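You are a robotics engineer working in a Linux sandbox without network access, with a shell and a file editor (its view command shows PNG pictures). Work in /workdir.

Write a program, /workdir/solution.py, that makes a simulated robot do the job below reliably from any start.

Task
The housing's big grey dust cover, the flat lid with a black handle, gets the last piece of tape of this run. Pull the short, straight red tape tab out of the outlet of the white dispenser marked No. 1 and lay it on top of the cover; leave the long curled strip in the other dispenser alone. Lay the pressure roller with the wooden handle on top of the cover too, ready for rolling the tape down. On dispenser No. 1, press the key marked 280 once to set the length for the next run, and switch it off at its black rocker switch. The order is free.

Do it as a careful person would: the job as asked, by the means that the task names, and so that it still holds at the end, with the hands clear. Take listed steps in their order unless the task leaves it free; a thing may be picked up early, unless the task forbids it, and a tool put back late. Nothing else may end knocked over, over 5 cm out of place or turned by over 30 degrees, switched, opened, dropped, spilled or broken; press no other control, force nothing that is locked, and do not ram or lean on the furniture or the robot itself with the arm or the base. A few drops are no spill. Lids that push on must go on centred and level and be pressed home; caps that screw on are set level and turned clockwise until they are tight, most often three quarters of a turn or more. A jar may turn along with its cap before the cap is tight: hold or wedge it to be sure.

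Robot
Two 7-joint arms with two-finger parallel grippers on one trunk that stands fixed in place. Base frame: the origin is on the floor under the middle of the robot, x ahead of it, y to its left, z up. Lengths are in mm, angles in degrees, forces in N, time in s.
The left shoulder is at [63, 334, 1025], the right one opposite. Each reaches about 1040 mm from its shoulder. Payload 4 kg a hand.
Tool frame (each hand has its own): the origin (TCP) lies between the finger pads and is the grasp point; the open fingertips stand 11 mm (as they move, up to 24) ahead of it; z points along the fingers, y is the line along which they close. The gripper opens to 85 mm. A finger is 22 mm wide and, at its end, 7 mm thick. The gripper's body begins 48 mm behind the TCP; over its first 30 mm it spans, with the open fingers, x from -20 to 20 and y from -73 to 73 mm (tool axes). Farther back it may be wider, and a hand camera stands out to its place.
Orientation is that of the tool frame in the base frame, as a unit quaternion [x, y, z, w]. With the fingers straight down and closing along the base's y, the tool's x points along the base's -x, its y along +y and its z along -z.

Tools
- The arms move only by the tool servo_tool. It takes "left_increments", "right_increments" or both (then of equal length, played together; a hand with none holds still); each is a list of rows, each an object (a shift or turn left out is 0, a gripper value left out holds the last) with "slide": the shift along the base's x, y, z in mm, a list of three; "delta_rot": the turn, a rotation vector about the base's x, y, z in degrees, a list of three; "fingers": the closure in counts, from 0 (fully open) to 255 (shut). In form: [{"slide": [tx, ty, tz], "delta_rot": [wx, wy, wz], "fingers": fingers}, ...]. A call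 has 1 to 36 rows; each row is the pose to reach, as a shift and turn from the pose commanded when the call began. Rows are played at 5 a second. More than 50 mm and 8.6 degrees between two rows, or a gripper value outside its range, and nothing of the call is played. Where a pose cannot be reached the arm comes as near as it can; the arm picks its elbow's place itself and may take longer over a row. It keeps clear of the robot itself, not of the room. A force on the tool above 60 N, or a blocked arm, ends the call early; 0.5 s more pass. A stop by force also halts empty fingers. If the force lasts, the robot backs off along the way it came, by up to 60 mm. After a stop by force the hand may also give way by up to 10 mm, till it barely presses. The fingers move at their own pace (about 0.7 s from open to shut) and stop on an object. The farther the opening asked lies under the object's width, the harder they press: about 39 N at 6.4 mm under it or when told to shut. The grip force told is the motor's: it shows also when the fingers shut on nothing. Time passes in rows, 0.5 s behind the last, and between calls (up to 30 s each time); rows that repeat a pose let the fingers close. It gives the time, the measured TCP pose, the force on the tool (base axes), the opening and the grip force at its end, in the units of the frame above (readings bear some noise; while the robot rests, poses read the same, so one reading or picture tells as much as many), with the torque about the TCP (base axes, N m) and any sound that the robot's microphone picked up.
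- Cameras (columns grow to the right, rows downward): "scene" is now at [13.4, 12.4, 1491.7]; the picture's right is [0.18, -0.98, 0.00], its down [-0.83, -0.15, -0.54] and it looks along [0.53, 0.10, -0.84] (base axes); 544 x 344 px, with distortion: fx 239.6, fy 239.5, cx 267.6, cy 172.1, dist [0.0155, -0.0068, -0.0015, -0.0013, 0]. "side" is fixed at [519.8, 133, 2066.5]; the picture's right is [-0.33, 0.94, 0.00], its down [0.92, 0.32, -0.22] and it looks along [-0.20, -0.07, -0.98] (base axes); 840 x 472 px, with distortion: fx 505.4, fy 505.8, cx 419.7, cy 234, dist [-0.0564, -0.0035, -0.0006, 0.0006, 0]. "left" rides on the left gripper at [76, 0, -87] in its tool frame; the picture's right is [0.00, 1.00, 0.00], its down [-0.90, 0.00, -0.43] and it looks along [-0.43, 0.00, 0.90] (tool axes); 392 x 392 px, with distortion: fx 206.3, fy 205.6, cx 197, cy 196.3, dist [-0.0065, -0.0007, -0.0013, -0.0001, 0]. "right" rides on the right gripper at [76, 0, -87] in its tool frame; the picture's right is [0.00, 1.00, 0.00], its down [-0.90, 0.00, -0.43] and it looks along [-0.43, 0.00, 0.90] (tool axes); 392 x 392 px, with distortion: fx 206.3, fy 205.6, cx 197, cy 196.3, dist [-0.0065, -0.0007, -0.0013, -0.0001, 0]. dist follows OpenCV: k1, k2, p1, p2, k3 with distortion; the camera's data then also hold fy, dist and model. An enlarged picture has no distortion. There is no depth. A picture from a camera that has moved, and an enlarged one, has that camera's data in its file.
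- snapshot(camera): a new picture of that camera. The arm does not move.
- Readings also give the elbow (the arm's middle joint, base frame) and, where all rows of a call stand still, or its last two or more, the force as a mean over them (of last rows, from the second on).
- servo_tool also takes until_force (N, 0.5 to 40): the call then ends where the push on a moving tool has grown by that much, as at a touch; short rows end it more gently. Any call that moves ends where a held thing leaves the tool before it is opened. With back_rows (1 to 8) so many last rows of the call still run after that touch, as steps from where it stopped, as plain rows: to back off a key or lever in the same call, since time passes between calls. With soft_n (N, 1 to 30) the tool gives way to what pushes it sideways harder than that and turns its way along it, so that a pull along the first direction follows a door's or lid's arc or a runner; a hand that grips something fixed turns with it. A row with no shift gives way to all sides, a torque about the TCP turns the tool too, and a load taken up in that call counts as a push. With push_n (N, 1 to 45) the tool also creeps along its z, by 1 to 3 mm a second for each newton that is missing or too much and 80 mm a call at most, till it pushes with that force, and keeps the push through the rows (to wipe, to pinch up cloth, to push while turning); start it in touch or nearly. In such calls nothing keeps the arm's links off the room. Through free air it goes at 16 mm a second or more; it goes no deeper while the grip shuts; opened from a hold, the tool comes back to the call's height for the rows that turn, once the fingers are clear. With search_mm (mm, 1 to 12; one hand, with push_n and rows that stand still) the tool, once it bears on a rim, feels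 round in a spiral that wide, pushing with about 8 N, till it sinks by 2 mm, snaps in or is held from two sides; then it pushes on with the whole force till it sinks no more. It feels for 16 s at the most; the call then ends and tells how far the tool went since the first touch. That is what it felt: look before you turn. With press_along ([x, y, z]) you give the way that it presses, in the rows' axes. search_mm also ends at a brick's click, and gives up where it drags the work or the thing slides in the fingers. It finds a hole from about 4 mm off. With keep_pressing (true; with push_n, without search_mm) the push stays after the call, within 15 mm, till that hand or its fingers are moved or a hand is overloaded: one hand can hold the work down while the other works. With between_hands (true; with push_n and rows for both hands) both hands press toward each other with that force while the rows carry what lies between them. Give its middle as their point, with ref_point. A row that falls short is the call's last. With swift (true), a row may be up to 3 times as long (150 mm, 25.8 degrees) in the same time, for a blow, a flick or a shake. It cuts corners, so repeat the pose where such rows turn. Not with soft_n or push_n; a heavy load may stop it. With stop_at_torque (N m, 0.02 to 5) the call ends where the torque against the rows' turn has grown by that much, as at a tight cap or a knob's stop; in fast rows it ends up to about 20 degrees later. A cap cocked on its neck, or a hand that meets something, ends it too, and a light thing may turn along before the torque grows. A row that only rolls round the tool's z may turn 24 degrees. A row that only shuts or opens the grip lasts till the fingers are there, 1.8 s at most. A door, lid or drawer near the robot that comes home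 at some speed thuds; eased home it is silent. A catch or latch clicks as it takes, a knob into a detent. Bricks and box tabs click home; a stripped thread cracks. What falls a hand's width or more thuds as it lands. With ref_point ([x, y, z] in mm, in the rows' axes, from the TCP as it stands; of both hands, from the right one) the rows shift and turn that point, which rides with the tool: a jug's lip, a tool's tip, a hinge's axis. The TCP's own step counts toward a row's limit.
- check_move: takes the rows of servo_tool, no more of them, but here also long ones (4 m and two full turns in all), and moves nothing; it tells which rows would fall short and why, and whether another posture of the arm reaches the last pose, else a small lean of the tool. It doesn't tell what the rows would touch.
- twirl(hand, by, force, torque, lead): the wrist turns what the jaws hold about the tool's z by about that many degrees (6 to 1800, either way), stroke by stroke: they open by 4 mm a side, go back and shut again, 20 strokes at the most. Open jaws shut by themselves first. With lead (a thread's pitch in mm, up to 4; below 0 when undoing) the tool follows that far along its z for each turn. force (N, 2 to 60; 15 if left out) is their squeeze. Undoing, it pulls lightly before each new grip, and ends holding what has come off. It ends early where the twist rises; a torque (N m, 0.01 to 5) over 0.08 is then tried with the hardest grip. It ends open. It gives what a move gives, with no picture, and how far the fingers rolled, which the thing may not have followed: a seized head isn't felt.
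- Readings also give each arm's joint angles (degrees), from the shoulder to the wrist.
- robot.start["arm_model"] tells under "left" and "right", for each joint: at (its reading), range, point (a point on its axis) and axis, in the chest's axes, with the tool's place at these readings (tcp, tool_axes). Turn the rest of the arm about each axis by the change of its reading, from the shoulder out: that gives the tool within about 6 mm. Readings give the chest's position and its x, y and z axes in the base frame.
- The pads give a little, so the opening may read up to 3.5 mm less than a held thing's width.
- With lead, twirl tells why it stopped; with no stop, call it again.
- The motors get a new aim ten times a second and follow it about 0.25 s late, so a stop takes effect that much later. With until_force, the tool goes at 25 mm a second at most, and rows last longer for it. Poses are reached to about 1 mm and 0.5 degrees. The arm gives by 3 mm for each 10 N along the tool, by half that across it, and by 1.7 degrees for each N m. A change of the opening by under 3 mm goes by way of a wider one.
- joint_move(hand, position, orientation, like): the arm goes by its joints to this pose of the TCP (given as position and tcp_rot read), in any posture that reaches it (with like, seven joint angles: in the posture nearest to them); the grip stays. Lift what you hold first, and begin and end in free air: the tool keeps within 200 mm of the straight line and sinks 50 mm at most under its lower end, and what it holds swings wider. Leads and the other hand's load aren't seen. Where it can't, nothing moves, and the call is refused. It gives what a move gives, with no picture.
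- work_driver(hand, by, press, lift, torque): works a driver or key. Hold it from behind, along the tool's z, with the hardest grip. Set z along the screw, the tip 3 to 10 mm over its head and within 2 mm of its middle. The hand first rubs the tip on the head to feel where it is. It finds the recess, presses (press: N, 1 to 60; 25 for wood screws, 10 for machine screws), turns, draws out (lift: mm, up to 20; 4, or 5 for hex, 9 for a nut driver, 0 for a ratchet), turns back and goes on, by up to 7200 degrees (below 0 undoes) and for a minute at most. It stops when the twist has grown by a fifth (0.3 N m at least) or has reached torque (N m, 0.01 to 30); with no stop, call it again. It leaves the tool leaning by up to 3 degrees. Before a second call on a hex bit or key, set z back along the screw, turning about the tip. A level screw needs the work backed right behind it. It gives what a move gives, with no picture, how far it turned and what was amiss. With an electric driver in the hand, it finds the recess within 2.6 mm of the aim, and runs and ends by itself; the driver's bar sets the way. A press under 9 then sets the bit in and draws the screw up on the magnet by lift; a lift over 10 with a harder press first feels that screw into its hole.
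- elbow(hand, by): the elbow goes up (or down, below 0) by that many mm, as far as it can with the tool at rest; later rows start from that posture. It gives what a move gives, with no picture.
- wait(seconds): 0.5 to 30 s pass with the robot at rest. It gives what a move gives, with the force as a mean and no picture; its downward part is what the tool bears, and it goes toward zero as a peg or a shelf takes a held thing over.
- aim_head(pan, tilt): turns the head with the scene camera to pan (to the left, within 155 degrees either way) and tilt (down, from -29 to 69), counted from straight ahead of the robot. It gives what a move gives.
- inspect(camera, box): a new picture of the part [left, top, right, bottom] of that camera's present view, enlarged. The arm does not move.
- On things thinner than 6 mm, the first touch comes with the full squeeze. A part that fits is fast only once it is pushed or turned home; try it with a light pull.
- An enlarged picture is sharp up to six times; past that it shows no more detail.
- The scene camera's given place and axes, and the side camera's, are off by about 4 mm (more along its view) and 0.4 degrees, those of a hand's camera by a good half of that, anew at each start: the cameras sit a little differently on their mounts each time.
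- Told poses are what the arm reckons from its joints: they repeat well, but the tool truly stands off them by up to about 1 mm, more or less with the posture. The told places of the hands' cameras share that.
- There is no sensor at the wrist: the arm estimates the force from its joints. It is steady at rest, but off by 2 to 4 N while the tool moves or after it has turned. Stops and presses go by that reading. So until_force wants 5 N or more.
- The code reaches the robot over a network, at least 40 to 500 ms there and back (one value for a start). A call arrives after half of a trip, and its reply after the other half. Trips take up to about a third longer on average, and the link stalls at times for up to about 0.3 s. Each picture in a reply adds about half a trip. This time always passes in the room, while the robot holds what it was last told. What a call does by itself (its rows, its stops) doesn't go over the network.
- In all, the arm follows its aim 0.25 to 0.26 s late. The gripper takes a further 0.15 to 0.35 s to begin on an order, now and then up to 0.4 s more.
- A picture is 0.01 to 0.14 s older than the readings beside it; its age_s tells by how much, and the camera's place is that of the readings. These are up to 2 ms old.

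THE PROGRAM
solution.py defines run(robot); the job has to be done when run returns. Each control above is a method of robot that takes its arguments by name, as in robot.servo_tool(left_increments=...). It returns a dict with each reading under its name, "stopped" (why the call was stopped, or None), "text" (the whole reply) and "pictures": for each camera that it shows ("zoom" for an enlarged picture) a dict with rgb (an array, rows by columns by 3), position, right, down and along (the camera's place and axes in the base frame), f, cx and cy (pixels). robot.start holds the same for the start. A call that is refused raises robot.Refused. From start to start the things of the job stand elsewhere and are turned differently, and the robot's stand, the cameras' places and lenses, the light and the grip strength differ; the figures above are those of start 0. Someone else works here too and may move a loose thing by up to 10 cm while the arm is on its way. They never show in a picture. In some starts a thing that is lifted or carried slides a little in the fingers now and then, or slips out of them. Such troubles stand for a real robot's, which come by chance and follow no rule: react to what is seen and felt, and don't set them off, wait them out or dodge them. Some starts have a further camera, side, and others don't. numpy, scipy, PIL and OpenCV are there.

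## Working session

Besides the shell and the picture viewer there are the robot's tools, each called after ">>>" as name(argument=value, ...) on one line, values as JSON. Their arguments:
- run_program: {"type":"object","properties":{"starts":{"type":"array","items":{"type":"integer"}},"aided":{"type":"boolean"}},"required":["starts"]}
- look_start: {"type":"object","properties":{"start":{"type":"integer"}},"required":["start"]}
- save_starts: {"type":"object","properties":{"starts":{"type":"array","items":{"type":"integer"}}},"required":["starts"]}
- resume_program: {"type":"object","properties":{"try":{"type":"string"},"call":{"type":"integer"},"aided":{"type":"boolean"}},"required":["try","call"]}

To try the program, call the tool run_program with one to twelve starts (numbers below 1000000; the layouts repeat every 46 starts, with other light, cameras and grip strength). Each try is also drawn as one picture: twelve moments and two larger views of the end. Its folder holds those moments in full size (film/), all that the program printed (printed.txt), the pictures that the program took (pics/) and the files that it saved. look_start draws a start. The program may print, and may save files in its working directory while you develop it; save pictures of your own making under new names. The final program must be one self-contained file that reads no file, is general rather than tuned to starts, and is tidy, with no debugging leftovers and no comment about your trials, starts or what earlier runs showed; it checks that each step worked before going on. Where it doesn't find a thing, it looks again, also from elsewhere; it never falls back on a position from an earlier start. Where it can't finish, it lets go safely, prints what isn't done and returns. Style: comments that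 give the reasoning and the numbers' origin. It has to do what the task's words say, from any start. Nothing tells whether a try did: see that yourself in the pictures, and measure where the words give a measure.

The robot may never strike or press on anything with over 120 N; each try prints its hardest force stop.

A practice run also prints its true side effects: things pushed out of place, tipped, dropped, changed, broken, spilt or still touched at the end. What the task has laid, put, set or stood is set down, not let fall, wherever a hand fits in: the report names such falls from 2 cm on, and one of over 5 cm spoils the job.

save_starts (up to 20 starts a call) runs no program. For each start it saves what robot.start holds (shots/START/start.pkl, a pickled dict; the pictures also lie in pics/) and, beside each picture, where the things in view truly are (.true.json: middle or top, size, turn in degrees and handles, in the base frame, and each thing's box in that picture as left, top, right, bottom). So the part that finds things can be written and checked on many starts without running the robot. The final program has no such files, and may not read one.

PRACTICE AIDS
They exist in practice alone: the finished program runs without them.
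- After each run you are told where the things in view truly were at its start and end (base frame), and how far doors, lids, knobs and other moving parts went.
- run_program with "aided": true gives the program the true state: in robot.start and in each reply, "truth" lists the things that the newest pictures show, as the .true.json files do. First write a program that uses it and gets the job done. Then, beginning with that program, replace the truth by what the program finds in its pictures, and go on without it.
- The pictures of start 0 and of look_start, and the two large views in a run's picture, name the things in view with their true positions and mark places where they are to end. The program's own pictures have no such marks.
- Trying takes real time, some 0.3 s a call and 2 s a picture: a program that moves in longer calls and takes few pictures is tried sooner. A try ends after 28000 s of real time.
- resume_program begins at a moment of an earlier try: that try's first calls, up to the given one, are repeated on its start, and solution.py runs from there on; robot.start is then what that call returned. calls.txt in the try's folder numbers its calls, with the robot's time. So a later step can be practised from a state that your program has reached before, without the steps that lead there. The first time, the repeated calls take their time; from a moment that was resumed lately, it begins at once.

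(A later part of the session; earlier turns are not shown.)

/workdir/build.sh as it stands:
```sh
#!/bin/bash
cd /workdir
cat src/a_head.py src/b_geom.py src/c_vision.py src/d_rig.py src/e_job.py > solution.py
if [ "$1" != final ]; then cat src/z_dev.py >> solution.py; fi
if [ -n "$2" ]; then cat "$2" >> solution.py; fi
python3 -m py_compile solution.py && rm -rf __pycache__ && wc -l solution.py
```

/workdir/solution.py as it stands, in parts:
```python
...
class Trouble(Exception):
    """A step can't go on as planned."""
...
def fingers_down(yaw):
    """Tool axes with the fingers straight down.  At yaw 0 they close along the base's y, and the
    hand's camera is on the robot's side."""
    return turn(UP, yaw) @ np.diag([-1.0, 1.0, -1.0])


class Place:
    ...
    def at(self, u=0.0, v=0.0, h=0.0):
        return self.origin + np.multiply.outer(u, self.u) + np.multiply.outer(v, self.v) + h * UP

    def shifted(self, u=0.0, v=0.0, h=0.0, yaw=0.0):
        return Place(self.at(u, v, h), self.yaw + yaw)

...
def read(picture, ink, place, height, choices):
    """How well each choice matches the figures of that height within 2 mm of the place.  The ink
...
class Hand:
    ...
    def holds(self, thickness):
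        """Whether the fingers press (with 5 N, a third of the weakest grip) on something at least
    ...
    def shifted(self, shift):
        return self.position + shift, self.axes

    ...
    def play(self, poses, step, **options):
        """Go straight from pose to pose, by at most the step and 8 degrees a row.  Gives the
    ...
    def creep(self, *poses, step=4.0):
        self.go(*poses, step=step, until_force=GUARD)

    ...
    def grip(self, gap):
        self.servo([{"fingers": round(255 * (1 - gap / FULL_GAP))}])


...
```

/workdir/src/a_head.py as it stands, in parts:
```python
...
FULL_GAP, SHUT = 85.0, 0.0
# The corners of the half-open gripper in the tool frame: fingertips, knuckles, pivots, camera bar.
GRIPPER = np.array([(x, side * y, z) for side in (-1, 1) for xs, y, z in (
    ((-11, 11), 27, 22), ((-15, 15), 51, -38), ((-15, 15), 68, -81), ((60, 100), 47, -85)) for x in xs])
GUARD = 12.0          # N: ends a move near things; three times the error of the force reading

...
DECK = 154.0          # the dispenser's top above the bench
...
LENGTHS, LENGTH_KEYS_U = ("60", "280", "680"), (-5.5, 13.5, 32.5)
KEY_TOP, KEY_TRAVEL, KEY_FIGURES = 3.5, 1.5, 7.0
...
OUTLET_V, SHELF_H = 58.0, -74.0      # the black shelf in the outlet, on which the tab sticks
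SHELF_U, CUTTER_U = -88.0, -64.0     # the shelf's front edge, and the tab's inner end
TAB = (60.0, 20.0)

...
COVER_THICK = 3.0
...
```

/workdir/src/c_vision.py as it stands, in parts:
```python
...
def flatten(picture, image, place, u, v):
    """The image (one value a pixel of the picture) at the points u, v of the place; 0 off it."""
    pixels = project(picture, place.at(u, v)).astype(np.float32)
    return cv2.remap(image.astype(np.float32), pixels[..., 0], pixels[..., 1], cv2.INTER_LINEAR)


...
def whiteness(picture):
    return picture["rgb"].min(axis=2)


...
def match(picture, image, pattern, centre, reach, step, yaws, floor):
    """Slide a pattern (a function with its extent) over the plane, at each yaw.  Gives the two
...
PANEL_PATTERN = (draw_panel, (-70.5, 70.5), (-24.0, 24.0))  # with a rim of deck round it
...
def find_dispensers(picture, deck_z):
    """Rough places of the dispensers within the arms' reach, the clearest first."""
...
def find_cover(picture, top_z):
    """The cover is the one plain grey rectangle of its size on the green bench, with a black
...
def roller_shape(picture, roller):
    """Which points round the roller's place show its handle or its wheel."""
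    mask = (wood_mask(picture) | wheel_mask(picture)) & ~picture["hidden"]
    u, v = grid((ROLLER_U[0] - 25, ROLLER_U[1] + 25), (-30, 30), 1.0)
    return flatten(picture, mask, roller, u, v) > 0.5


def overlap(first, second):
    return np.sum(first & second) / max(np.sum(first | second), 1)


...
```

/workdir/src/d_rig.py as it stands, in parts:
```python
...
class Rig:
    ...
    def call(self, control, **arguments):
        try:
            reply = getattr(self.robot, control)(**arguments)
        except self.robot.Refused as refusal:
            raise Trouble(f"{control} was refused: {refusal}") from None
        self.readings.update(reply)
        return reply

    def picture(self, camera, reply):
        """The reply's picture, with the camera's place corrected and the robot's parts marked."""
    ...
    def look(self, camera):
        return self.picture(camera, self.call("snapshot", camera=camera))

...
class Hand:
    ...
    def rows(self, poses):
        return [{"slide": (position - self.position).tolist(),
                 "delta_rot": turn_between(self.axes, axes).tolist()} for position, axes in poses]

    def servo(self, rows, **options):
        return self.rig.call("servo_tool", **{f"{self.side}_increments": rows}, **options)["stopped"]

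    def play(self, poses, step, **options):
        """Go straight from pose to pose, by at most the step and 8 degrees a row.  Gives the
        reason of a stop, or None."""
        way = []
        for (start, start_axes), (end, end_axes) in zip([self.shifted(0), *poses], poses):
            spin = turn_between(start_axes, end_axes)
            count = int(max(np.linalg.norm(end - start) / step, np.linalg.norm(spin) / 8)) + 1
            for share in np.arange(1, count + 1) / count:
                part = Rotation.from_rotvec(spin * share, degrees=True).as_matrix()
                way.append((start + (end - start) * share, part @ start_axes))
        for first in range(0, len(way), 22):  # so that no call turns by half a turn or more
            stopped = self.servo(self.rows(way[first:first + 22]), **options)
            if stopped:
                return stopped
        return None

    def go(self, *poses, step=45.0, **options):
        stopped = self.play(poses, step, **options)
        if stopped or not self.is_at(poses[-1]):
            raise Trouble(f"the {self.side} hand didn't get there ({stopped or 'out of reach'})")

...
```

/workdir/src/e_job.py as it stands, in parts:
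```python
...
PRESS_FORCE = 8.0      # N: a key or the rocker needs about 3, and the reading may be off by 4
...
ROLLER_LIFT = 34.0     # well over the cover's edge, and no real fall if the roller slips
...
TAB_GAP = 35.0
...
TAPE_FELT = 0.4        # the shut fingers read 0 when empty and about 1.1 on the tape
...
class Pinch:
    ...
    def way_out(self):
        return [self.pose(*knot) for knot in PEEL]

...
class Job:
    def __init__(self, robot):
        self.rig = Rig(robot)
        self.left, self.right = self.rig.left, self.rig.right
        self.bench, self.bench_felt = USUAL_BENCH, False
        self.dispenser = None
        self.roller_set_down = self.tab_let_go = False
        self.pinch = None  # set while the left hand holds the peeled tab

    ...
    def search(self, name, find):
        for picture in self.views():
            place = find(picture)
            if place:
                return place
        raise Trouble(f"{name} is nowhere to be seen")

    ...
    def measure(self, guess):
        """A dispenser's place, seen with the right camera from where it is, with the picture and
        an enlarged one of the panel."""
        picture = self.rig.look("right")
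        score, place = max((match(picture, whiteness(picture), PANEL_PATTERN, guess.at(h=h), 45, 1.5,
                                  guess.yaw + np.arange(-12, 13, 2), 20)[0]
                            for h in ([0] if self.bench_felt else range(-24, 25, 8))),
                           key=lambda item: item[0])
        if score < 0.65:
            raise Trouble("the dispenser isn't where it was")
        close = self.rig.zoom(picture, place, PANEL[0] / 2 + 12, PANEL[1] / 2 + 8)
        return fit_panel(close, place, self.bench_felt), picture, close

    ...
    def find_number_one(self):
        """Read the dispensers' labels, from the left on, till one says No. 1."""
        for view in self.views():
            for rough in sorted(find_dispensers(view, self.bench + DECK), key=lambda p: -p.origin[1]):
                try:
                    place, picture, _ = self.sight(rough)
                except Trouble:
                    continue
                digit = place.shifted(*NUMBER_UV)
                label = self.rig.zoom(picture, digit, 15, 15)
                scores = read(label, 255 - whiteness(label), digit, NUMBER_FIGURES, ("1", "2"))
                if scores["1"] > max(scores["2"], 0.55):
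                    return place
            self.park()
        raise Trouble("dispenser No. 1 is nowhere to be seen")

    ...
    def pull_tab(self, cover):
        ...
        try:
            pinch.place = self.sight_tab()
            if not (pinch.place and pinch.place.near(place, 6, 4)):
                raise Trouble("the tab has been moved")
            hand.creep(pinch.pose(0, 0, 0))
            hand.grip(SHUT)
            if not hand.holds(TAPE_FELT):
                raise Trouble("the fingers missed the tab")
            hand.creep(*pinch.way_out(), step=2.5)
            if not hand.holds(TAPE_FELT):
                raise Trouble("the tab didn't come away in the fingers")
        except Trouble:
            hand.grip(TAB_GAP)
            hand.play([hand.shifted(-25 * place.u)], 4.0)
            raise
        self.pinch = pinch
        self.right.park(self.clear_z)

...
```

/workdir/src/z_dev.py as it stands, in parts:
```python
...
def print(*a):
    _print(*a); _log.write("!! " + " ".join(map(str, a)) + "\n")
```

```bash
cd /workdir && python3 - <<'E'
def sub(path, old, new, n=1):
    s=open(path).read()
    assert s.count(old)==n,(path,old,s.count(old))
    open(path,'w').write(s.replace(old,new))
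sub('src/e_job.py','''            hand.creep(*pinch.way_out(), step=2.5)
            if not hand.holds(TAPE_FELT):
                raise Trouble("the tab didn't come away in the fingers")
        except Trouble:
            hand.grip(TAB_GAP)
            hand.play([hand.shifted(-25 * place.u)], 4.0)
            raise
        self.pinch = pinch
''','''        except Trouble:
            hand.grip(TAB_GAP)  # and back off the tab, which a rising finger would bend
            hand.play([hand.shifted(-25 * place.u)], 4.0)
            raise
        self.pinch = pinch
        hand.creep(*pinch.way_out(), step=2.5)
        if not hand.holds(TAPE_FELT):
            raise Trouble("the tab didn't come away in the fingers")
''')
sub('src/e_job.py','set while the left hand holds the peeled tab','set while the left hand holds the tab')
E
./build.sh final; awk 'length>100 {print FILENAME":"FNR": "$0}' src/[a-e]*.py; python3 - <<'E'
import re,ast
s=open('/workdir/solution.py').read()
t=ast.parse(s)
names=set()
for n in ast.walk(t):
    if isinstance(n,(ast.FunctionDef,ast.ClassDef)): names.add(n.name)
for n in t.body:
    if isinstance(n,ast.Assign):
        for x in ast.walk(n.targets[0]):
            if isinstance(x,ast.Name): names.add(x.id)
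print([n for n in names if len(re.findall(r'\b'+n+r'\b',s))<2])
E
```

```text
1061 solution.py
src/a_head.py:23:     ((-11, 11), 27, 22), ((-15, 15), 51, -38), ((-15, 15), 68, -81), ((60, 100), 47, -85)) for x in xs])
src/c_vision.py:205:     fits = [read(picture, whiteness(picture), dispenser.shifted(u, 0, KEY_TOP), KEY_FIGURES, LENGTHS)
src/c_vision.py:234:     if sheet.size < inside.sum() / 4 or np.mean(sheet > 0) < 0.8 or np.sum(rim > 0) > 0.45 * rim.size:
src/c_vision.py:238:     if flatten(picture, ~picture["hidden"], *grip).all() and np.mean(shade < 0.7 * np.median(shade)) < 0.02:
src/d_rig.py:51:         return self.picture(picture["camera"], self.call("inspect", camera=picture["camera"], box=box))
src/d_rig.py:105:         return self.rig.call("servo_tool", **{f"{self.side}_increments": rows}, **options)["stopped"]
src/e_job.py:9: ROLLER_GAP = 40.0      # 9 to spare on each side of the handle, and still narrow beside the dispenser
src/e_job.py:65:         return [start, (np.append((start[0] + end[0])[:2] / 2 + (120, 0), start[0][2]), end[1]), end]
src/e_job.py:115:         return self.search("the cover", lambda picture: find_cover(picture, self.bench + COVER_THICK))
src/e_job.py:138:         score, place = max((match(picture, whiteness(picture), PANEL_PATTERN, guess.at(h=h), 45, 1.5,
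src/e_job.py:156:             for rough in sorted(find_dispensers(view, self.bench + DECK), key=lambda p: -p.origin[1]):
src/e_job.py:174:             hand.go((hand.position, fingers_down(self.dispenser.yaw - 180)))  # the way the wrist turns
src/e_job.py:215:         reply = self.rig.call("servo_tool", right_increments=rows, until_force=PRESS_FORCE, back_rows=1)
src/e_job.py:248:         their lowest corner is 4 mm over what it lies on.  Of the two yaws that do so, the left wrist
src/e_job.py:304:         if overlap(before, roller_shape(self.rig.look("left"), roller.shifted(h=ROLLER_LIFT))) < 0.7:
['run', 'CUTTER_U']
```

```bash
cd /workdir && python3 - <<'E'
def sub(path, old, new, n=1):
    s=open(path).read()
    assert s.count(old)==n,(path,old,s.count(old))
    open(path,'w').write(s.replace(old,new))
sub('src/a_head.py','''# The corners of the half-open gripper in the tool frame: fingertips, knuckles, pivots, camera bar.
GRIPPER = np.array([(x, side * y, z) for side in (-1, 1) for xs, y, z in (
    ((-11, 11), 27, 22), ((-15, 15), 51, -38), ((-15, 15), 68, -81), ((60, 100), 47, -85)) for x in xs])
''','''# The corners of the half-open gripper in the tool frame, measured in pictures of it.
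GRIPPER = np.array([(x, side * y, z) for xs, y, z in (((-11, 11), 27, 22),    # fingertips
                                                      ((-15, 15), 51, -38),   # knuckles
                                                      ((-15, 15), 68, -81),   # their pivots
                                                      ((60, 100), 47, -85))   # camera
                    for x in xs for side in (-1, 1)])
''')
sub('src/a_head.py','''SHELF_U, CUTTER_U = -88.0, -64.0     # the shelf's front edge, and the tab's inner end
''','''SHELF_U = -88.0                      # the shelf's front edge
''')
sub('src/c_vision.py','''    fits = [read(picture, whiteness(picture), dispenser.shifted(u, 0, KEY_TOP), KEY_FIGURES, LENGTHS)
            for u in LENGTH_KEYS_U]''','''    ink = whiteness(picture)
    fits = [read(picture, ink, dispenser.shifted(u, 0, KEY_TOP), KEY_FIGURES, LENGTHS)
            for u in LENGTH_KEYS_U]''')
sub('src/c_vision.py','''    if sheet.size < inside.sum() / 4 or np.mean(sheet > 0) < 0.8 or np.sum(rim > 0) > 0.45 * rim.size:
''','''    if (sheet.size < inside.sum() / 4 or np.mean(sheet > 0) < 0.8
            or np.sum(rim > 0) > 0.45 * rim.size):
''')
sub('src/c_vision.py','''    if flatten(picture, ~picture["hidden"], *grip).all() and np.mean(shade < 0.7 * np.median(shade)) < 0.02:
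''','''    in_view = flatten(picture, ~picture["hidden"], *grip).all()
    if in_view and np.mean(shade < 0.7 * np.median(shade)) < 0.02:
''')
sub('src/d_rig.py','''        return self.picture(picture["camera"], self.call("inspect", camera=picture["camera"], box=box))
''','''        camera = picture["camera"]
        return self.picture(camera, self.call("inspect", camera=camera, box=box))
''')
sub('src/d_rig.py','''        return self.rig.call("servo_tool", **{f"{self.side}_increments": rows}, **options)["stopped"]
''','''        return self.rig.call("servo_tool", **{f"{self.side}_increments": rows}, **options)
''')
sub('src/d_rig.py','''self.rows(way[first:first + 22]), **options)
''','''self.rows(way[first:first + 22]), **options)["stopped"]
''')
sub('src/e_job.py','''        reply = self.rig.call("servo_tool", right_increments=rows, until_force=PRESS_FORCE, back_rows=1)
''','''        reply = hand.servo(rows, until_force=PRESS_FORCE, back_rows=1)
''')
sub('src/e_job.py','# 9 to spare on each side of the handle, and still narrow beside the dispenser','# 9 to spare on each side of the handle, yet narrow beside the dispenser')
sub('src/e_job.py','''        return [start, (np.append((start[0] + end[0])[:2] / 2 + (120, 0), start[0][2]), end[1]), end]
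''','''        bow = np.append((start[0] + end[0])[:2] / 2 + (120, 0), start[0][2])
        return [start, (bow, end[1]), end]
''')
sub('src/e_job.py','''        return self.search("the cover", lambda picture: find_cover(picture, self.bench + COVER_THICK))
''','''        top_z = self.bench + COVER_THICK
        return self.search("the cover", lambda picture: find_cover(picture, top_z))
''')
sub('src/e_job.py','''        picture = self.rig.look("right")
        score, place = max((match(picture, whiteness(picture), PANEL_PATTERN, guess.at(h=h), 45, 1.5,
                                  guess.yaw + np.arange(-12, 13, 2), 20)[0]
''','''        picture = self.rig.look("right")
        image, yaws = whiteness(picture), guess.yaw + np.arange(-12, 13, 2)
        score, place = max((match(picture, image, PANEL_PATTERN, guess.at(h=h), 45, 1.5, yaws, 20)[0]
'''.replace('''score, place = max((match(picture, image, PANEL_PATTERN, guess.at(h=h), 45, 1.5, yaws, 20)[0]
''','''heights = [0] if self.bench_felt else range(-24, 25, 8)
        fits = [match(picture, image, PANEL_PATTERN, guess.at(h=h), 45, 1.5, yaws, 20)[0]
'''))
sub('src/e_job.py','''                            for h in ([0] if self.bench_felt else range(-24, 25, 8))),
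                           key=lambda item: item[0])
''','''                for h in heights]
        score, place = max(fits, key=lambda item: item[0])
''')
sub('src/e_job.py','''            for rough in sorted(find_dispensers(view, self.bench + DECK), key=lambda p: -p.origin[1]):
''','''            seen = find_dispensers(view, self.bench + DECK)
            for rough in sorted(seen, key=lambda place: -place.origin[1]):
''')
sub('src/e_job.py','''            hand.go((hand.position, fingers_down(self.dispenser.yaw - 180)))  # the way the wrist turns
''','''            # By way of the yaw between the two, since the wrist can't go the other way round.
            hand.go((hand.position, fingers_down(self.dispenser.yaw - 180)))
''')
sub('src/e_job.py','''their lowest corner is 4 mm over what it lies on.  Of the two yaws that do so, the left wrist
        can reach the one between -30 and 150."""''','''their lowest corner is 4 mm over what it lies on.  Of the two yaws that do so, the left
        wrist can reach the one between -30 and 150."""''')
sub('src/e_job.py','''        if overlap(before, roller_shape(self.rig.look("left"), roller.shifted(h=ROLLER_LIFT))) < 0.7:
''','''        after = roller_shape(self.rig.look("left"), roller.shifted(h=ROLLER_LIFT))
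        if overlap(before, after) < 0.7:
''')
E
./build.sh final; awk 'length>100 {print FILENAME":"FNR": "$0}' src/[a-e]*.py; sed -n '/^# -* the job/,/^class Pinch/p;/def measure/,/def sight(/p' solution.py
```

```text
1074 solution.py
# ------------------------------------------------------------------------------------- the job

ATTEMPTS = 4
HEAD_VIEWS = ((0, 56), (30, 54), (-30, 54), (0, 40))  # pan and tilt
CLEARANCE = 270.0      # TCP over the bench in transit: the tips pass 60 over the tallest tape roll
VIEW_HEIGHT = 210.0    # the right camera over the deck, which keeps that hand at the clearance
PRESS_FORCE = 8.0      # N: a key or the rocker needs about 3, and the reading may be off by 4

ROLLER_GAP = 40.0      # 9 to spare on each side of the handle, yet narrow beside the dispenser
ROLLER_GRASP_U = 44.0  # the handle's front end, where the roller balances and so stays level
ROLLER_FELT = (17.0, 22.4)  # the handle tapers: the fingers read 20.5 there, and 23 at its middle
NECK_FELT = 4.0        # what they still read on its thinnest part, the 6 mm neck
ROLLER_LIFT = 34.0     # well over the cover's edge, and no real fall if the roller slips
LEANS = (0, 5, 10, 15, 20, 25)  # of the hand beside the dispenser; past 10 the hold gets shallow
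ROLLER_SITE = (-10.0, -230.0)  # on the cover: between its handle and its nearer end

# The tab is pinched flat, one pad above and one below.  There is no room for the arm straight in
# front of the outlet, so the fingers come in askew, from the left, and pinch with a corner.
TAB_SKEWS = (55, 50, 60, 45, 65)
TAB_GAP = 35.0
TAB_BITE = 13.0        # of the tab's tip in the pads: a firm hold with little glue on the lower one
TAPE_FELT = 0.4        # the shut fingers read 0 when empty and about 1.1 on the tape
TAB_POSTURE = [80, 35, 0, 115, -45, -45, 80]  # the elbow up, clear of the bench and the pole
TAB_SITE = (-55.0, -115.0)  # on the cover, beside its lettering: where the tab's far end comes down
# A straight pull shears the glue on the shelf and drags the whole dispenser along, so the tab is
# peeled: its tip swings up round the shelf's edge and follows the line of parting inwards.  These
# are (u, height, pitch) of the pinch.
PEEL = ((0.3, 3.4, 9), (1.1, 6.8, 18), (2.5, 10.2, 27), (4.5, 13.6, 36), (7, 17, 45),
        (14, 34, 45), (9, 50, 45), (-15, 70, 45))
# The free 48 mm may hang up to 35 degrees steeper than the pads point.  So they meet the cover at
# a flat pitch and trailing, which lands them on their glue side; then the pinch swings down round
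# the stuck end, and steepens only as fast as the gripper's knuckles need to stay off the cover.
LAY = ((-13, 57, 35), (-24, 45, 35), (-31, 37, 40), (-36, 30, 45), (-40, 21.5, 55), (-42.5, 14, 66),
       (-43.5, 6, 80))
LAY_YAWS = (0, -15, -30, 15)  # of the tab on the cover, for the arm to choose from


class Pinch:
    def measure(self, guess):
        """A dispenser's place, seen with the right camera from where it is, with the picture and
        an enlarged one of the panel."""
        picture = self.rig.look("right")
        image, yaws = whiteness(picture), guess.yaw + np.arange(-12, 13, 2)
        heights = [0] if self.bench_felt else range(-24, 25, 8)
        fits = [match(picture, image, PANEL_PATTERN, guess.at(h=h), 45, 1.5, yaws, 20)[0]
                for h in heights]
        score, place = max(fits, key=lambda item: item[0])
        if score < 0.65:
            raise Trouble("the dispenser isn't where it was")
        close = self.rig.zoom(picture, place, PANEL[0] / 2 + 12, PANEL[1] / 2 + 8)
        return fit_panel(close, place, self.bench_felt), picture, close

    def sight(self, guess, u=0.0, v=0.0, yaw=-90.0):
```

```bash
cd /workdir && cp solution.py tmp/solution_v1.py && grep -c "truth\|open(\|_log" solution.py
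```

```text
1
```

>>> run_program(starts=[20,21,22,23,24,25])

```text
start 20: the program ran to its end; ended at 208 s after 116 calls; force stops 0; side effects: none; picture: runs/028_start20/film.png
truly, at the start (base frame, mm): tape tab middle [361.0, -209.0, 859.0], its own corners [[330.0, -203.0, 856.0], [333.0, -223.0, 856.0], [392.0, -215.0, 860.0], [389.0, -195.0, 860.0]], 100% lying open; dust cover middle [570.0, 350.0, 806.0], turned -90.0 degrees; pressure roller middle [464.0, -34.0, 793.0], turned 0.0 degrees; first dispenser short length key middle [475.0, -252.0, 936.0], slid to -0.0 (shut 0.0, open 2.0); first dispenser power switch middle [412.0, -261.0, 939.0], turned to 7.0 degrees (shut -7.0, open 7.0); first dispenser roller knob middle [408.0, -203.0, 946.0], turned to 70.0 degrees (shut -70.0, open 70.0); first dispenser feed key middle [437.0, -257.0, 936.0], slid to -0.0 (shut 0.0, open 2.0); first dispenser tab length key middle [456.0, -255.0, 936.0], slid to -0.0 (shut 0.0, open 2.0); second dispenser roller knob middle [426.0, -343.0, 946.0], turned to 70.0 degrees (shut -70.0, open 70.0); first dispenser long length key middle [494.0, -250.0, 936.0], slid to -0.0 (shut 0.0, open 2.0); first dispenser mode switch middle [548.0, -243.0, 939.0], turned to -7.0 degrees (shut -7.0, open 7.0); second dispenser power switch middle [430.0, -401.0, 939.0], turned to 7.0 degrees (shut -7.0, open 7.0); second dispenser feed key middle [455.0, -397.0, 936.0], slid to -0.0 (shut 0.0, open 2.0); second dispenser tab length key middle [474.0, -395.0, 936.0], slid to -0.0 (shut 0.0, open 2.0); second dispenser short length key middle [493.0, -392.0, 936.0], slid to -0.0 (shut 0.0, open 2.0); first dispenser reel hub middle [565.0, -188.0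, 910.0], turned to 0.0 degrees (shut 0.0, open 360.0)
truly, at the end (base frame, mm): tape tab middle [483.0, 232.0, 783.0], its own corners [[454.0, 242.0, 783.0], [454.0, 222.0, 783.0], [512.0, 220.0, 783.0], [513.0, 240.0, 783.0]], 100% lying open; dust cover middle [570.0, 350.0, 806.0], turned -90.0 degrees; pressure roller middle [558.0, 108.0, 796.0], turned 25.0 degrees; first dispenser short length key middle [475.0, -252.0, 936.0], slid to -0.0 (shut 0.0, open 2.0); first dispenser power switch middle [412.0, -261.0, 939.0], turned to -7.0 degrees (shut -7.0, open 7.0); second dispenser power switch middle [430.0, -401.0, 939.0], turned to 7.0 degrees (shut -7.0, open 7.0); second dispenser roller knob middle [426.0, -343.0, 946.0], turned to 70.0 degrees (shut -70.0, open 70.0); second dispenser feed key middle [455.0, -397.0, 936.0], slid to -0.0 (shut 0.0, open 2.0); second dispenser tab length key middle [474.0, -395.0, 936.0], slid to -0.0 (shut 0.0, open 2.0); second dispenser short length key middle [493.0, -392.0, 936.0], slid to -0.0 (shut 0.0, open 2.0); second dispenser long length key middle [512.0, -390.0, 936.0], slid to -0.0 (shut 0.0, open 2.0); first dispenser feed key middle [437.0, -257.0, 936.0], slid to -0.0 (shut 0.0, open 2.0); first dispenser tab length key middle [456.0, -255.0, 936.0], slid to -0.0 (shut 0.0, open 2.0); first dispenser roller knob middle [408.0, -203.0, 946.0], turned to 70.0 degrees (shut -70.0, open 70.0); second dispenser mode switch middle [566.0, -383.0, 939.0], turned to -7.0 degrees (shut -7.0, open 7.0); first dispenser long length key middle [494.0, -250.0, 936.0], slid to -0.0 (shut 0.0, open 2.0)
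truly, parts that move: first dispenser short length key slides from 0 (shut) to 2 (open) mm: -0 at the start, -0 to -0 on the way, -0 at the end; first dispenser power switch turns from -7 (shut) to 7 (open) degrees: 7 at the start, -7 to 7 on the way, -7 at the end; first dispenser roller knob turns from -70 (shut) to 70 (open) degrees: 70 at the start, 70 to 70 on the way, 70 at the end; first dispenser feed key slides from 0 (shut) to 2 (open) mm: -0 at the start, -0 to -0 on the way, -0 at the end; first dispenser tab length key slides from 0 (shut) to 2 (open) mm: -0 at the start, -0 to -0 on the way, -0 at the end; second dispenser roller knob turns from -70 (shut) to 70 (open) degrees: 70 at the start, 70 to 70 on the way, 70 at the end; first dispenser long length key slides from 0 (shut) to 2 (open) mm: -0 at the start, -0 to -0 on the way, -0 at the end; first dispenser mode switch turns from -7 (shut) to 7 (open) degrees: -7 at the start, -7 to -7 on the way, -7 at the end
All done.

start 21: the program ran to its end; ended at 197 s after 116 calls; force stops 0; side effects: none; picture: runs/028_start21/film.png
truly, at the start (base frame, mm): tape tab middle [361.0, -209.0, 859.0], its own corners [[330.0, -203.0, 856.0], [333.0, -223.0, 856.0], [392.0, -215.0, 860.0], [389.0, -195.0, 860.0]], 100% lying open; dust cover middle [570.0, 350.0, 806.0], turned -90.0 degrees; pressure roller middle [447.0, -27.0, 789.0], turned -177.0 degrees; first dispenser short length key middle [475.0, -252.0, 936.0], slid to -0.0 (shut 0.0, open 2.0); first dispenser power switch middle [412.0, -261.0, 939.0], turned to 7.0 degrees (shut -7.0, open 7.0); first dispenser roller knob middle [408.0, -203.0, 946.0], turned to 70.0 degrees (shut -70.0, open 70.0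); first dispenser feed key middle [437.0, -257.0, 936.0], slid to -0.0 (shut 0.0, open 2.0); first dispenser tab length key middle [456.0, -255.0, 936.0], slid to -0.0 (shut 0.0, open 2.0); second dispenser roller knob middle [426.0, -343.0, 946.0], turned to 70.0 degrees (shut -70.0, open 70.0); first dispenser long length key middle [494.0, -250.0, 936.0], slid to -0.0 (shut 0.0, open 2.0); first dispenser mode switch middle [548.0, -243.0, 939.0], turned to -7.0 degrees (shut -7.0, open 7.0); second dispenser power switch middle [430.0, -401.0, 939.0], turned to 7.0 degrees (shut -7.0, open 7.0); second dispenser feed key middle [455.0, -397.0, 936.0], slid to -0.0 (shut 0.0, open 2.0); second dispenser tab length key middle [474.0, -395.0, 936.0], slid to -0.0 (shut 0.0, open 2.0); second dispenser short length key middle [493.0, -392.0, 936.0], slid to -0.0 (shut 0.0, open 2.0); second dispenser long length key middle [512.0, -390.0, 936.0], slid to -0.0 (shut 0.0, open 2.0)
truly, at the end (base frame, mm): tape tab middle [488.0, 244.0, 783.0], its own corners [[458.0, 254.0, 783.0], [458.0, 234.0, 783.0], [517.0, 233.0, 783.0], [518.0, 253.0, 783.0]], 100% lying open; dust cover middle [570.0, 350.0, 806.0], turned -90.0 degrees; pressure roller middle [564.0, 126.0, 796.0], turned -155.0 degrees; first dispenser short length key middle [475.0, -252.0, 936.0], slid to -0.0 (shut 0.0, open 2.0); first dispenser power switch middle [412.0, -261.0, 939.0], turned to -7.0 degrees (shut -7.0, open 7.0); second dispenser power switch middle [430.0, -401.0, 939.0], turned to 7.0 degrees (shut -7.0, open 7.0); second dispenser roller knob middle [426.0, -343.0, 946.0], turned to 70.0 degrees (shut -70.0, open 70.0); second dispenser feed key middle [455.0, -397.0, 936.0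], slid to -0.0 (shut 0.0, open 2.0); second dispenser tab length key middle [474.0, -395.0, 936.0], slid to -0.0 (shut 0.0, open 2.0); second dispenser short length key middle [493.0, -392.0, 936.0], slid to -0.0 (shut 0.0, open 2.0); second dispenser long length key middle [512.0, -390.0, 936.0], slid to -0.0 (shut 0.0, open 2.0); first dispenser feed key middle [437.0, -257.0, 936.0], slid to -0.0 (shut 0.0, open 2.0); first dispenser tab length key middle [456.0, -255.0, 936.0], slid to -0.0 (shut 0.0, open 2.0); first dispenser roller knob middle [408.0, -203.0, 946.0], turned to 70.0 degrees (shut -70.0, open 70.0); second dispenser mode switch middle [566.0, -383.0, 939.0], turned to -7.0 degrees (shut -7.0, open 7.0); first dispenser long length key middle [494.0, -250.0, 936.0], slid to -0.0 (shut 0.0, open 2.0)
truly, parts that move: first dispenser short length key slides from 0 (shut) to 2 (open) mm: -0 at the start, -0 to -0 on the way, -0 at the end; first dispenser power switch turns from -7 (shut) to 7 (open) degrees: 7 at the start, -7 to 7 on the way, -7 at the end; first dispenser roller knob turns from -70 (shut) to 70 (open) degrees: 70 at the start, 70 to 70 on the way, 70 at the end; first dispenser feed key slides from 0 (shut) to 2 (open) mm: -0 at the start, -0 to -0 on the way, -0 at the end; first dispenser tab length key slides from 0 (shut) to 2 (open) mm: -0 at the start, -0 to -0 on the way, -0 at the end; second dispenser roller knob turns from -70 (shut) to 70 (open) degrees: 70 at the start, 70 to 70 on the way, 70 at the end; first dispenser long length key slides from 0 (shut) to 2 (open) mm: -0 at the start, -0 to -0 on the way, -0 at the end; first dispenser mode switch turns from -7 (shut) to 7 (open) degrees: -7 at the start, -7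 to -7 on the way, -7 at the end
All done.

start 22: the program ran to its end; ended at 190 s after 116 calls; force stops 0; side effects: none; picture: runs/028_start22/film.png
truly, at the start (base frame, mm): tape tab middle [361.0, -259.0, 859.0], its own corners [[330.0, -253.0, 856.0], [333.0, -273.0, 856.0], [392.0, -265.0, 860.0], [389.0, -245.0, 860.0]], 100% lying open; dust cover middle [570.0, 300.0, 806.0], turned -90.0 degrees; pressure roller middle [450.0, -97.0, 789.0], turned -178.0 degrees; first dispenser short length key middle [475.0, -302.0, 936.0], slid to -0.0 (shut 0.0, open 2.0); first dispenser power switch middle [412.0, -311.0, 939.0], turned to 7.0 degrees (shut -7.0, open 7.0); first dispenser roller knob middle [408.0, -253.0, 946.0], turned to 70.0 degrees (shut -70.0, open 70.0); first dispenser feed key middle [437.0, -307.0, 936.0], slid to -0.0 (shut 0.0, open 2.0); first dispenser tab length key middle [456.0, -305.0, 936.0], slid to -0.0 (shut 0.0, open 2.0); first dispenser long length key middle [494.0, -300.0, 936.0], slid to -0.0 (shut 0.0, open 2.0); second dispenser roller knob middle [426.0, -393.0, 946.0], turned to 70.0 degrees (shut -70.0, open 70.0); first dispenser mode switch middle [548.0, -293.0, 939.0], turned to -7.0 degrees (shut -7.0, open 7.0); first dispenser reel hub middle [565.0, -238.0, 910.0], turned to 0.0 degrees (shut 0.0, open 360.0); second dispenser power switch middle [430.0, -451.0, 939.0], turned to 7.0 degrees (shut -7.0, open 7.0); first tape dispenser middle [483.0, -259.0, 857.0], turned -82.0 degrees; second dispenser feed key middle [455.0, -447.0, 936.0], slid to -0.0 (shut 0.0, open 2.0); second dispenser tab length key middle [474.0, -445.0, 936.0], slid to -0.0 (shut 0.0, open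 2.0)
truly, at the end (base frame, mm): tape tab middle [482.0, 176.0, 783.0], its own corners [[452.0, 186.0, 783.0], [452.0, 166.0, 783.0], [512.0, 166.0, 783.0], [511.0, 186.0, 783.0]], 100% lying open; dust cover middle [570.0, 300.0, 806.0], turned -90.0 degrees; pressure roller middle [559.0, 60.0, 796.0], turned -156.0 degrees; first dispenser short length key middle [475.0, -302.0, 936.0], slid to -0.0 (shut 0.0, open 2.0); first dispenser power switch middle [412.0, -311.0, 939.0], turned to -7.0 degrees (shut -7.0, open 7.0); second dispenser roller knob middle [426.0, -393.0, 946.0], turned to 70.0 degrees (shut -70.0, open 70.0); second dispenser power switch middle [430.0, -451.0, 939.0], turned to 7.0 degrees (shut -7.0, open 7.0); second dispenser feed key middle [455.0, -447.0, 936.0], slid to -0.0 (shut 0.0, open 2.0); second dispenser tab length key middle [474.0, -445.0, 936.0], slid to -0.0 (shut 0.0, open 2.0); first dispenser feed key middle [437.0, -307.0, 936.0], slid to -0.0 (shut 0.0, open 2.0); second dispenser short length key middle [493.0, -442.0, 936.0], slid to -0.0 (shut 0.0, open 2.0); first dispenser roller knob middle [408.0, -253.0, 946.0], turned to 70.0 degrees (shut -70.0, open 70.0); first dispenser tab length key middle [456.0, -305.0, 936.0], slid to -0.0 (shut 0.0, open 2.0); second dispenser long length key middle [512.0, -440.0, 936.0], slid to -0.0 (shut 0.0, open 2.0); first dispenser long length key middle [494.0, -300.0, 936.0], slid to -0.0 (shut 0.0, open 2.0); second dispenser mode switch middle [566.0, -433.0, 939.0], turned to -7.0 degrees (shut -7.0, open 7.0)
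truly, parts that move: first dispenser short length key slides from 0 (shut) to 2 (open) mm: -0 at the start, -0 to -0 on the way, -0 at the end; first dispenser power switch turns from -7 (shut) to 7 (open) degrees: 7 at the start, -7 to 7 on the way, -7 at the end; first dispenser roller knob turns from -70 (shut) to 70 (open) degrees: 70 at the start, 70 to 70 on the way, 70 at the end; first dispenser feed key slides from 0 (shut) to 2 (open) mm: -0 at the start, -0 to -0 on the way, -0 at the end; first dispenser tab length key slides from 0 (shut) to 2 (open) mm: -0 at the start, -0 to -0 on the way, -0 at the end; first dispenser long length key slides from 0 (shut) to 2 (open) mm: -0 at the start, -0 to -0 on the way, -0 at the end; second dispenser roller knob turns from -70 (shut) to 70 (open) degrees: 70 at the start, 70 to 70 on the way, 70 at the end; first dispenser mode switch turns from -7 (shut) to 7 (open) degrees: -7 at the start, -7 to -7 on the way, -7 at the end
All done.

start 23: the program ran to its end; ended at 212 s after 116 calls; force stops 0; side effects: none; picture: runs/028_start23/film.png
truly, at the start (base frame, mm): tape tab middle [311.0, -259.0, 859.0], its own corners [[280.0, -253.0, 856.0], [283.0, -273.0, 856.0], [342.0, -265.0, 860.0], [339.0, -245.0, 860.0]], 100% lying open; dust cover middle [502.0, 355.0, 806.0], turned -86.0 degrees; pressure roller middle [432.0, -105.0, 793.0], turned 0.0 degrees; first dispenser short length key middle [425.0, -302.0, 936.0], slid to -0.0 (shut 0.0, open 2.0); first dispenser power switch middle [362.0, -311.0, 939.0], turned to 7.0 degrees (shut -7.0, open 7.0); first dispenser roller knob middle [358.0, -253.0, 946.0], turned to 70.0 degrees (shut -70.0, open 70.0);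 first dispenser feed key middle [387.0, -307.0, 936.0], slid to -0.0 (shut 0.0, open 2.0); first dispenser tab length key middle [406.0, -305.0, 936.0], slid to -0.0 (shut 0.0, open 2.0); first dispenser long length key middle [444.0, -300.0, 936.0], slid to -0.0 (shut 0.0, open 2.0); second dispenser roller knob middle [376.0, -393.0, 946.0], turned to 70.0 degrees (shut -70.0, open 70.0); first dispenser mode switch middle [498.0, -293.0, 939.0], turned to -7.0 degrees (shut -7.0, open 7.0); first dispenser reel hub middle [515.0, -238.0, 910.0], turned to 0.0 degrees (shut 0.0, open 360.0); second dispenser power switch middle [380.0, -451.0, 939.0], turned to 7.0 degrees (shut -7.0, open 7.0); second dispenser feed key middle [405.0, -447.0, 936.0], slid to -0.0 (shut 0.0, open 2.0); first tape dispenser middle [433.0, -259.0, 857.0], turned -82.0 degrees; second dispenser tab length key middle [424.0, -445.0, 936.0], slid to -0.0 (shut 0.0, open 2.0)
truly, at the end (base frame, mm): tape tab middle [428.0, 240.0, 784.0], its own corners [[398.0, 248.0, 784.0], [399.0, 228.0, 784.0], [458.0, 232.0, 784.0], [457.0, 252.0, 784.0]], 100% lying open; dust cover middle [502.0, 355.0, 806.0], turned -86.0 degrees; pressure roller middle [463.0, 133.0, 797.0], turned 14.0 degrees; first dispenser short length key middle [425.0, -302.0, 936.0], slid to -0.0 (shut 0.0, open 2.0); first dispenser power switch middle [362.0, -311.0, 939.0], turned to -7.0 degrees (shut -7.0, open 7.0); second dispenser roller knob middle [376.0, -393.0, 946.0], turned to 70.0 degrees (shut -70.0, open 70.0); second dispenser power switch middle [380.0, -451.0, 939.0], turned to 7.0 degrees (shut -7.0, open 7.0); second dispenser feed key middle [405.0, -447.0, 936.0], slid to -0.0 (shut 0.0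, open 2.0); second dispenser tab length key middle [424.0, -445.0, 936.0], slid to -0.0 (shut 0.0, open 2.0); second dispenser short length key middle [443.0, -442.0, 936.0], slid to -0.0 (shut 0.0, open 2.0); first dispenser feed key middle [387.0, -307.0, 936.0], slid to -0.0 (shut 0.0, open 2.0); second dispenser long length key middle [462.0, -440.0, 936.0], slid to -0.0 (shut 0.0, open 2.0); first dispenser tab length key middle [406.0, -305.0, 936.0], slid to -0.0 (shut 0.0, open 2.0); first dispenser roller knob middle [358.0, -253.0, 946.0], turned to 70.0 degrees (shut -70.0, open 70.0); first dispenser long length key middle [444.0, -300.0, 936.0], slid to -0.0 (shut 0.0, open 2.0); second dispenser mode switch middle [516.0, -433.0, 939.0], turned to -7.0 degrees (shut -7.0, open 7.0)
truly, parts that move: first dispenser short length key slides from 0 (shut) to 2 (open) mm: -0 at the start, -0 to -0 on the way, -0 at the end; first dispenser power switch turns from -7 (shut) to 7 (open) degrees: 7 at the start, -7 to 7 on the way, -7 at the end; first dispenser roller knob turns from -70 (shut) to 70 (open) degrees: 70 at the start, 70 to 70 on the way, 70 at the end; first dispenser feed key slides from 0 (shut) to 2 (open) mm: -0 at the start, -0 to -0 on the way, -0 at the end; first dispenser tab length key slides from 0 (shut) to 2 (open) mm: -0 at the start, -0 to -0 on the way, -0 at the end; first dispenser long length key slides from 0 (shut) to 2 (open) mm: -0 at the start, -0 to -0 on the way, -0 at the end; second dispenser roller knob turns from -70 (shut) to 70 (open) degrees: 70 at the start, 70 to 70 on the way, 70 at the end; first dispenser mode switch turns from -7 (shut) to 7 (open) degrees: -7 at the start, -7 to -7 on the way, -7 at the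 end
All done.

start 24: the program ran to its end; ended at 194 s after 116 calls; force stops 0; side effects: none; picture: runs/028_start24/film.png
truly, at the start (base frame, mm): tape tab middle [411.0, -209.0, 859.0], its own corners [[380.0, -203.0, 856.0], [383.0, -223.0, 856.0], [442.0, -215.0, 860.0], [439.0, -195.0, 860.0]], 100% lying open; dust cover middle [620.0, 350.0, 806.0], turned -90.0 degrees; pressure roller middle [525.0, -61.0, 793.0], turned -18.0 degrees; first dispenser short length key middle [525.0, -252.0, 936.0], slid to -0.0 (shut 0.0, open 2.0); first dispenser power switch middle [462.0, -261.0, 939.0], turned to 7.0 degrees (shut -7.0, open 7.0); first dispenser roller knob middle [458.0, -203.0, 946.0], turned to 70.0 degrees (shut -70.0, open 70.0); first dispenser feed key middle [487.0, -257.0, 936.0], slid to -0.0 (shut 0.0, open 2.0); first dispenser tab length key middle [506.0, -255.0, 936.0], slid to -0.0 (shut 0.0, open 2.0); second dispenser roller knob middle [476.0, -343.0, 946.0], turned to 70.0 degrees (shut -70.0, open 70.0); first dispenser long length key middle [544.0, -250.0, 936.0], slid to -0.0 (shut 0.0, open 2.0); second dispenser power switch middle [480.0, -401.0, 939.0], turned to 7.0 degrees (shut -7.0, open 7.0); second dispenser feed key middle [505.0, -397.0, 936.0], slid to -0.0 (shut 0.0, open 2.0); first dispenser mode switch middle [598.0, -243.0, 939.0], turned to -7.0 degrees (shut -7.0, open 7.0); second dispenser tab length key middle [524.0, -395.0, 936.0], slid to -0.0 (shut 0.0, open 2.0); second dispenser short length key middle [543.0, -392.0, 936.0], slid to -0.0 (shut 0.0, open 2.0); second dispenser long length key middle [562.0, -390.0, 936.0], slid to -0.0 (shut 0.0, open 2.0)
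truly, at the end (base frame, mm): tape tab middle [525.0, 236.0, 783.0], its own corners [[496.0, 247.0, 783.0], [496.0, 227.0, 783.0], [552.0, 223.0, 783.0], [555.0, 243.0, 783.0]], 100% lying open; dust cover middle [620.0, 350.0, 806.0], turned -90.0 degrees; pressure roller middle [601.0, 116.0, 796.0], turned 24.0 degrees; first dispenser short length key middle [525.0, -252.0, 936.0], slid to -0.0 (shut 0.0, open 2.0); first dispenser power switch middle [462.0, -261.0, 939.0], turned to -7.0 degrees (shut -7.0, open 7.0); second dispenser power switch middle [480.0, -401.0, 939.0], turned to 7.0 degrees (shut -7.0, open 7.0); second dispenser roller knob middle [476.0, -343.0, 946.0], turned to 70.0 degrees (shut -70.0, open 70.0); second dispenser feed key middle [505.0, -397.0, 936.0], slid to -0.0 (shut 0.0, open 2.0); second dispenser tab length key middle [524.0, -395.0, 936.0], slid to -0.0 (shut 0.0, open 2.0); second dispenser short length key middle [543.0, -392.0, 936.0], slid to -0.0 (shut 0.0, open 2.0); first dispenser feed key middle [487.0, -257.0, 936.0], slid to -0.0 (shut 0.0, open 2.0); second dispenser long length key middle [562.0, -390.0, 936.0], slid to -0.0 (shut 0.0, open 2.0); first dispenser roller knob middle [458.0, -203.0, 946.0], turned to 70.0 degrees (shut -70.0, open 70.0); first dispenser tab length key middle [506.0, -255.0, 936.0], slid to -0.0 (shut 0.0, open 2.0); first dispenser long length key middle [544.0, -250.0, 936.0], slid to -0.0 (shut 0.0, open 2.0); second dispenser mode switch middle [616.0, -383.0, 939.0], turned to -7.0 degrees (shut -7.0, open 7.0)
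truly, parts that move: first dispenser short length key slides from 0 (shut) to 2 (open) mm: -0 at the start, -0 to -0 on the way, -0 at the end; first dispenser power switch turns from -7 (shut) to 7 (open) degrees: 7 at the start, -7 to 7 on the way, -7 at the end; first dispenser roller knob turns from -70 (shut) to 70 (open) degrees: 70 at the start, 70 to 70 on the way, 70 at the end; first dispenser feed key slides from 0 (shut) to 2 (open) mm: -0 at the start, -0 to -0 on the way, -0 at the end; first dispenser tab length key slides from 0 (shut) to 2 (open) mm: -0 at the start, -0 to -0 on the way, -0 at the end; second dispenser roller knob turns from -70 (shut) to 70 (open) degrees: 70 at the start, 70 to 70 on the way, 70 at the end; first dispenser long length key slides from 0 (shut) to 2 (open) mm: -0 at the start, -0 to -0 on the way, -0 at the end; second dispenser power switch turns from -7 (shut) to 7 (open) degrees: 7 at the start, 7 to 7 on the way, 7 at the end
All done.

start 25: the program ran to its end; ended at 192 s after 117 calls; force stops 0; side effects: none; picture: runs/028_start25/film.png
truly, at the start (base frame, mm): tape tab middle [361.0, -259.0, 859.0], its own corners [[330.0, -253.0, 856.0], [333.0, -273.0, 856.0], [392.0, -265.0, 860.0], [389.0, -245.0, 860.0]], 100% lying open; dust cover middle [570.0, 300.0, 806.0], turned -90.0 degrees; pressure roller middle [468.0, -102.0, 793.0], turned 167.0 degrees; first dispenser short length key middle [475.0, -302.0, 936.0], slid to -0.0 (shut 0.0, open 2.0); first dispenser power switch middle [412.0, -311.0, 939.0], turned to 7.0 degrees (shut -7.0, open 7.0); first dispenser roller knob middle [408.0, -253.0, 946.0], turned to 70.0 degrees (shut -70.0, open 70.0);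 first dispenser feed key middle [437.0, -307.0, 936.0], slid to -0.0 (shut 0.0, open 2.0); first dispenser tab length key middle [456.0, -305.0, 936.0], slid to -0.0 (shut 0.0, open 2.0); first dispenser long length key middle [494.0, -300.0, 936.0], slid to -0.0 (shut 0.0, open 2.0); second dispenser roller knob middle [426.0, -393.0, 946.0], turned to 70.0 degrees (shut -70.0, open 70.0); first dispenser mode switch middle [548.0, -293.0, 939.0], turned to -7.0 degrees (shut -7.0, open 7.0); first dispenser reel hub middle [565.0, -238.0, 910.0], turned to 0.0 degrees (shut 0.0, open 360.0); second dispenser power switch middle [430.0, -451.0, 939.0], turned to 7.0 degrees (shut -7.0, open 7.0); first tape dispenser middle [483.0, -259.0, 857.0], turned -82.0 degrees; second dispenser feed key middle [455.0, -447.0, 936.0], slid to -0.0 (shut 0.0, open 2.0); second dispenser tab length key middle [474.0, -445.0, 936.0], slid to -0.0 (shut 0.0, open 2.0)
truly, at the end (base frame, mm): tape tab middle [481.0, 188.0, 783.0], its own corners [[452.0, 198.0, 783.0], [453.0, 178.0, 783.0], [507.0, 175.0, 783.0], [510.0, 194.0, 783.0]], 100% lying open; dust cover middle [570.0, 300.0, 806.0], turned -90.0 degrees; pressure roller middle [562.0, 69.0, 796.0], turned -155.0 degrees; first dispenser short length key middle [475.0, -302.0, 936.0], slid to -0.0 (shut 0.0, open 2.0); first dispenser power switch middle [412.0, -311.0, 939.0], turned to -7.0 degrees (shut -7.0, open 7.0); second dispenser roller knob middle [426.0, -393.0, 946.0], turned to 70.0 degrees (shut -70.0, open 70.0); second dispenser power switch middle [430.0, -451.0, 939.0], turned to 7.0 degrees (shut -7.0, open 7.0); second dispenser feed key middle [455.0, -447.0, 936.0], slid to -0.0 (shut 0.0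, open 2.0); second dispenser tab length key middle [474.0, -445.0, 936.0], slid to -0.0 (shut 0.0, open 2.0); first dispenser feed key middle [437.0, -307.0, 936.0], slid to -0.0 (shut 0.0, open 2.0); second dispenser short length key middle [493.0, -442.0, 936.0], slid to -0.0 (shut 0.0, open 2.0); first dispenser roller knob middle [408.0, -253.0, 946.0], turned to 70.0 degrees (shut -70.0, open 70.0); first dispenser tab length key middle [456.0, -305.0, 936.0], slid to -0.0 (shut 0.0, open 2.0); second dispenser long length key middle [512.0, -440.0, 936.0], slid to -0.0 (shut 0.0, open 2.0); first dispenser long length key middle [494.0, -300.0, 936.0], slid to -0.0 (shut 0.0, open 2.0); second dispenser mode switch middle [566.0, -433.0, 939.0], turned to -7.0 degrees (shut -7.0, open 7.0)
truly, parts that move: first dispenser short length key slides from 0 (shut) to 2 (open) mm: -0 at the start, -0 to -0 on the way, -0 at the end; first dispenser power switch turns from -7 (shut) to 7 (open) degrees: 7 at the start, -7 to 7 on the way, -7 at the end; first dispenser roller knob turns from -70 (shut) to 70 (open) degrees: 70 at the start, 70 to 70 on the way, 70 at the end; first dispenser feed key slides from 0 (shut) to 2 (open) mm: -0 at the start, -0 to -0 on the way, -0 at the end; first dispenser tab length key slides from 0 (shut) to 2 (open) mm: -0 at the start, -0 to -0 on the way, -0 at the end; first dispenser long length key slides from 0 (shut) to 2 (open) mm: -0 at the start, -0 to -0 on the way, -0 at the end; second dispenser roller knob turns from -70 (shut) to 70 (open) degrees: 70 at the start, 70 to 70 on the way, 70 at the end; first dispenser mode switch turns from -7 (shut) to 7 (open) degrees: -7 at the start, -7 to -7 on the way, -7 at the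 end
All done.
```

```bash
cd /workdir && cmp solution.py tmp/solution_v1.py && grep -n "truth\|open(\|_log" solution.py; ls runs/028_start23/pics | grep png | tr '\n' ' '; sed -n 46,72p runs/028_start23/calls.txt | tr '\n' ';'
```

```text
768:        round err opposite ways, so the truth lies midway; the deck's height is felt."""
000_left.png 000_right.png 000_scene.png 000_side.png 005_scene.png 007_right.png 008_zoom.png 009_zoom.png 013_right.png 014_zoom.png 018_right.png 019_zoom.png 027_right.png 028_zoom.png 031_right.png 033_zoom.png 038_right.png 039_zoom.png 042_right.png 043_zoom.png 049_right.png 050_zoom.png 054_scene.png 056_scene.png 060_left.png 065_left.png 069_left.png 071_left.png 075_scene.png 083_scene.png 085_scene.png 087_scene.png 089_right.png 090_zoom.png 091_zoom.png 103_right.png 104_zoom.png 105_zoom.png 117_scene.png 134_scene.png 136_scene.png 137_zoom.png 139_scene.png 141_scene.png 46 70.6 s snapshot;47 72.2 s servo_tool;48 75.8 s servo_tool;49 75.9 s snapshot;50 76.9 s servo_tool;51 81.9 s servo_tool;52 83.8 s servo_tool;53 83.9 s snapshot;54 87.4 s servo_tool;55 88.7 s servo_tool;56 88.8 s snapshot;57 91.4 s servo_tool;58 91.5 s snapshot;59 94.9 s servo_tool;60 96.4 s aim_head;61 96.5 s snapshot;62 101.0 s servo_tool;63 102.5 s servo_tool;64 104.5 s servo_tool;65 106.8 s joint_move;66 108.3 s aim_head;67 108.5 s snapshot;68 109.9 s aim_head;69 110.1 s snapshot;70 111.4 s aim_head;71 111.5 s snapshot;72 114.2 s servo_tool;
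```

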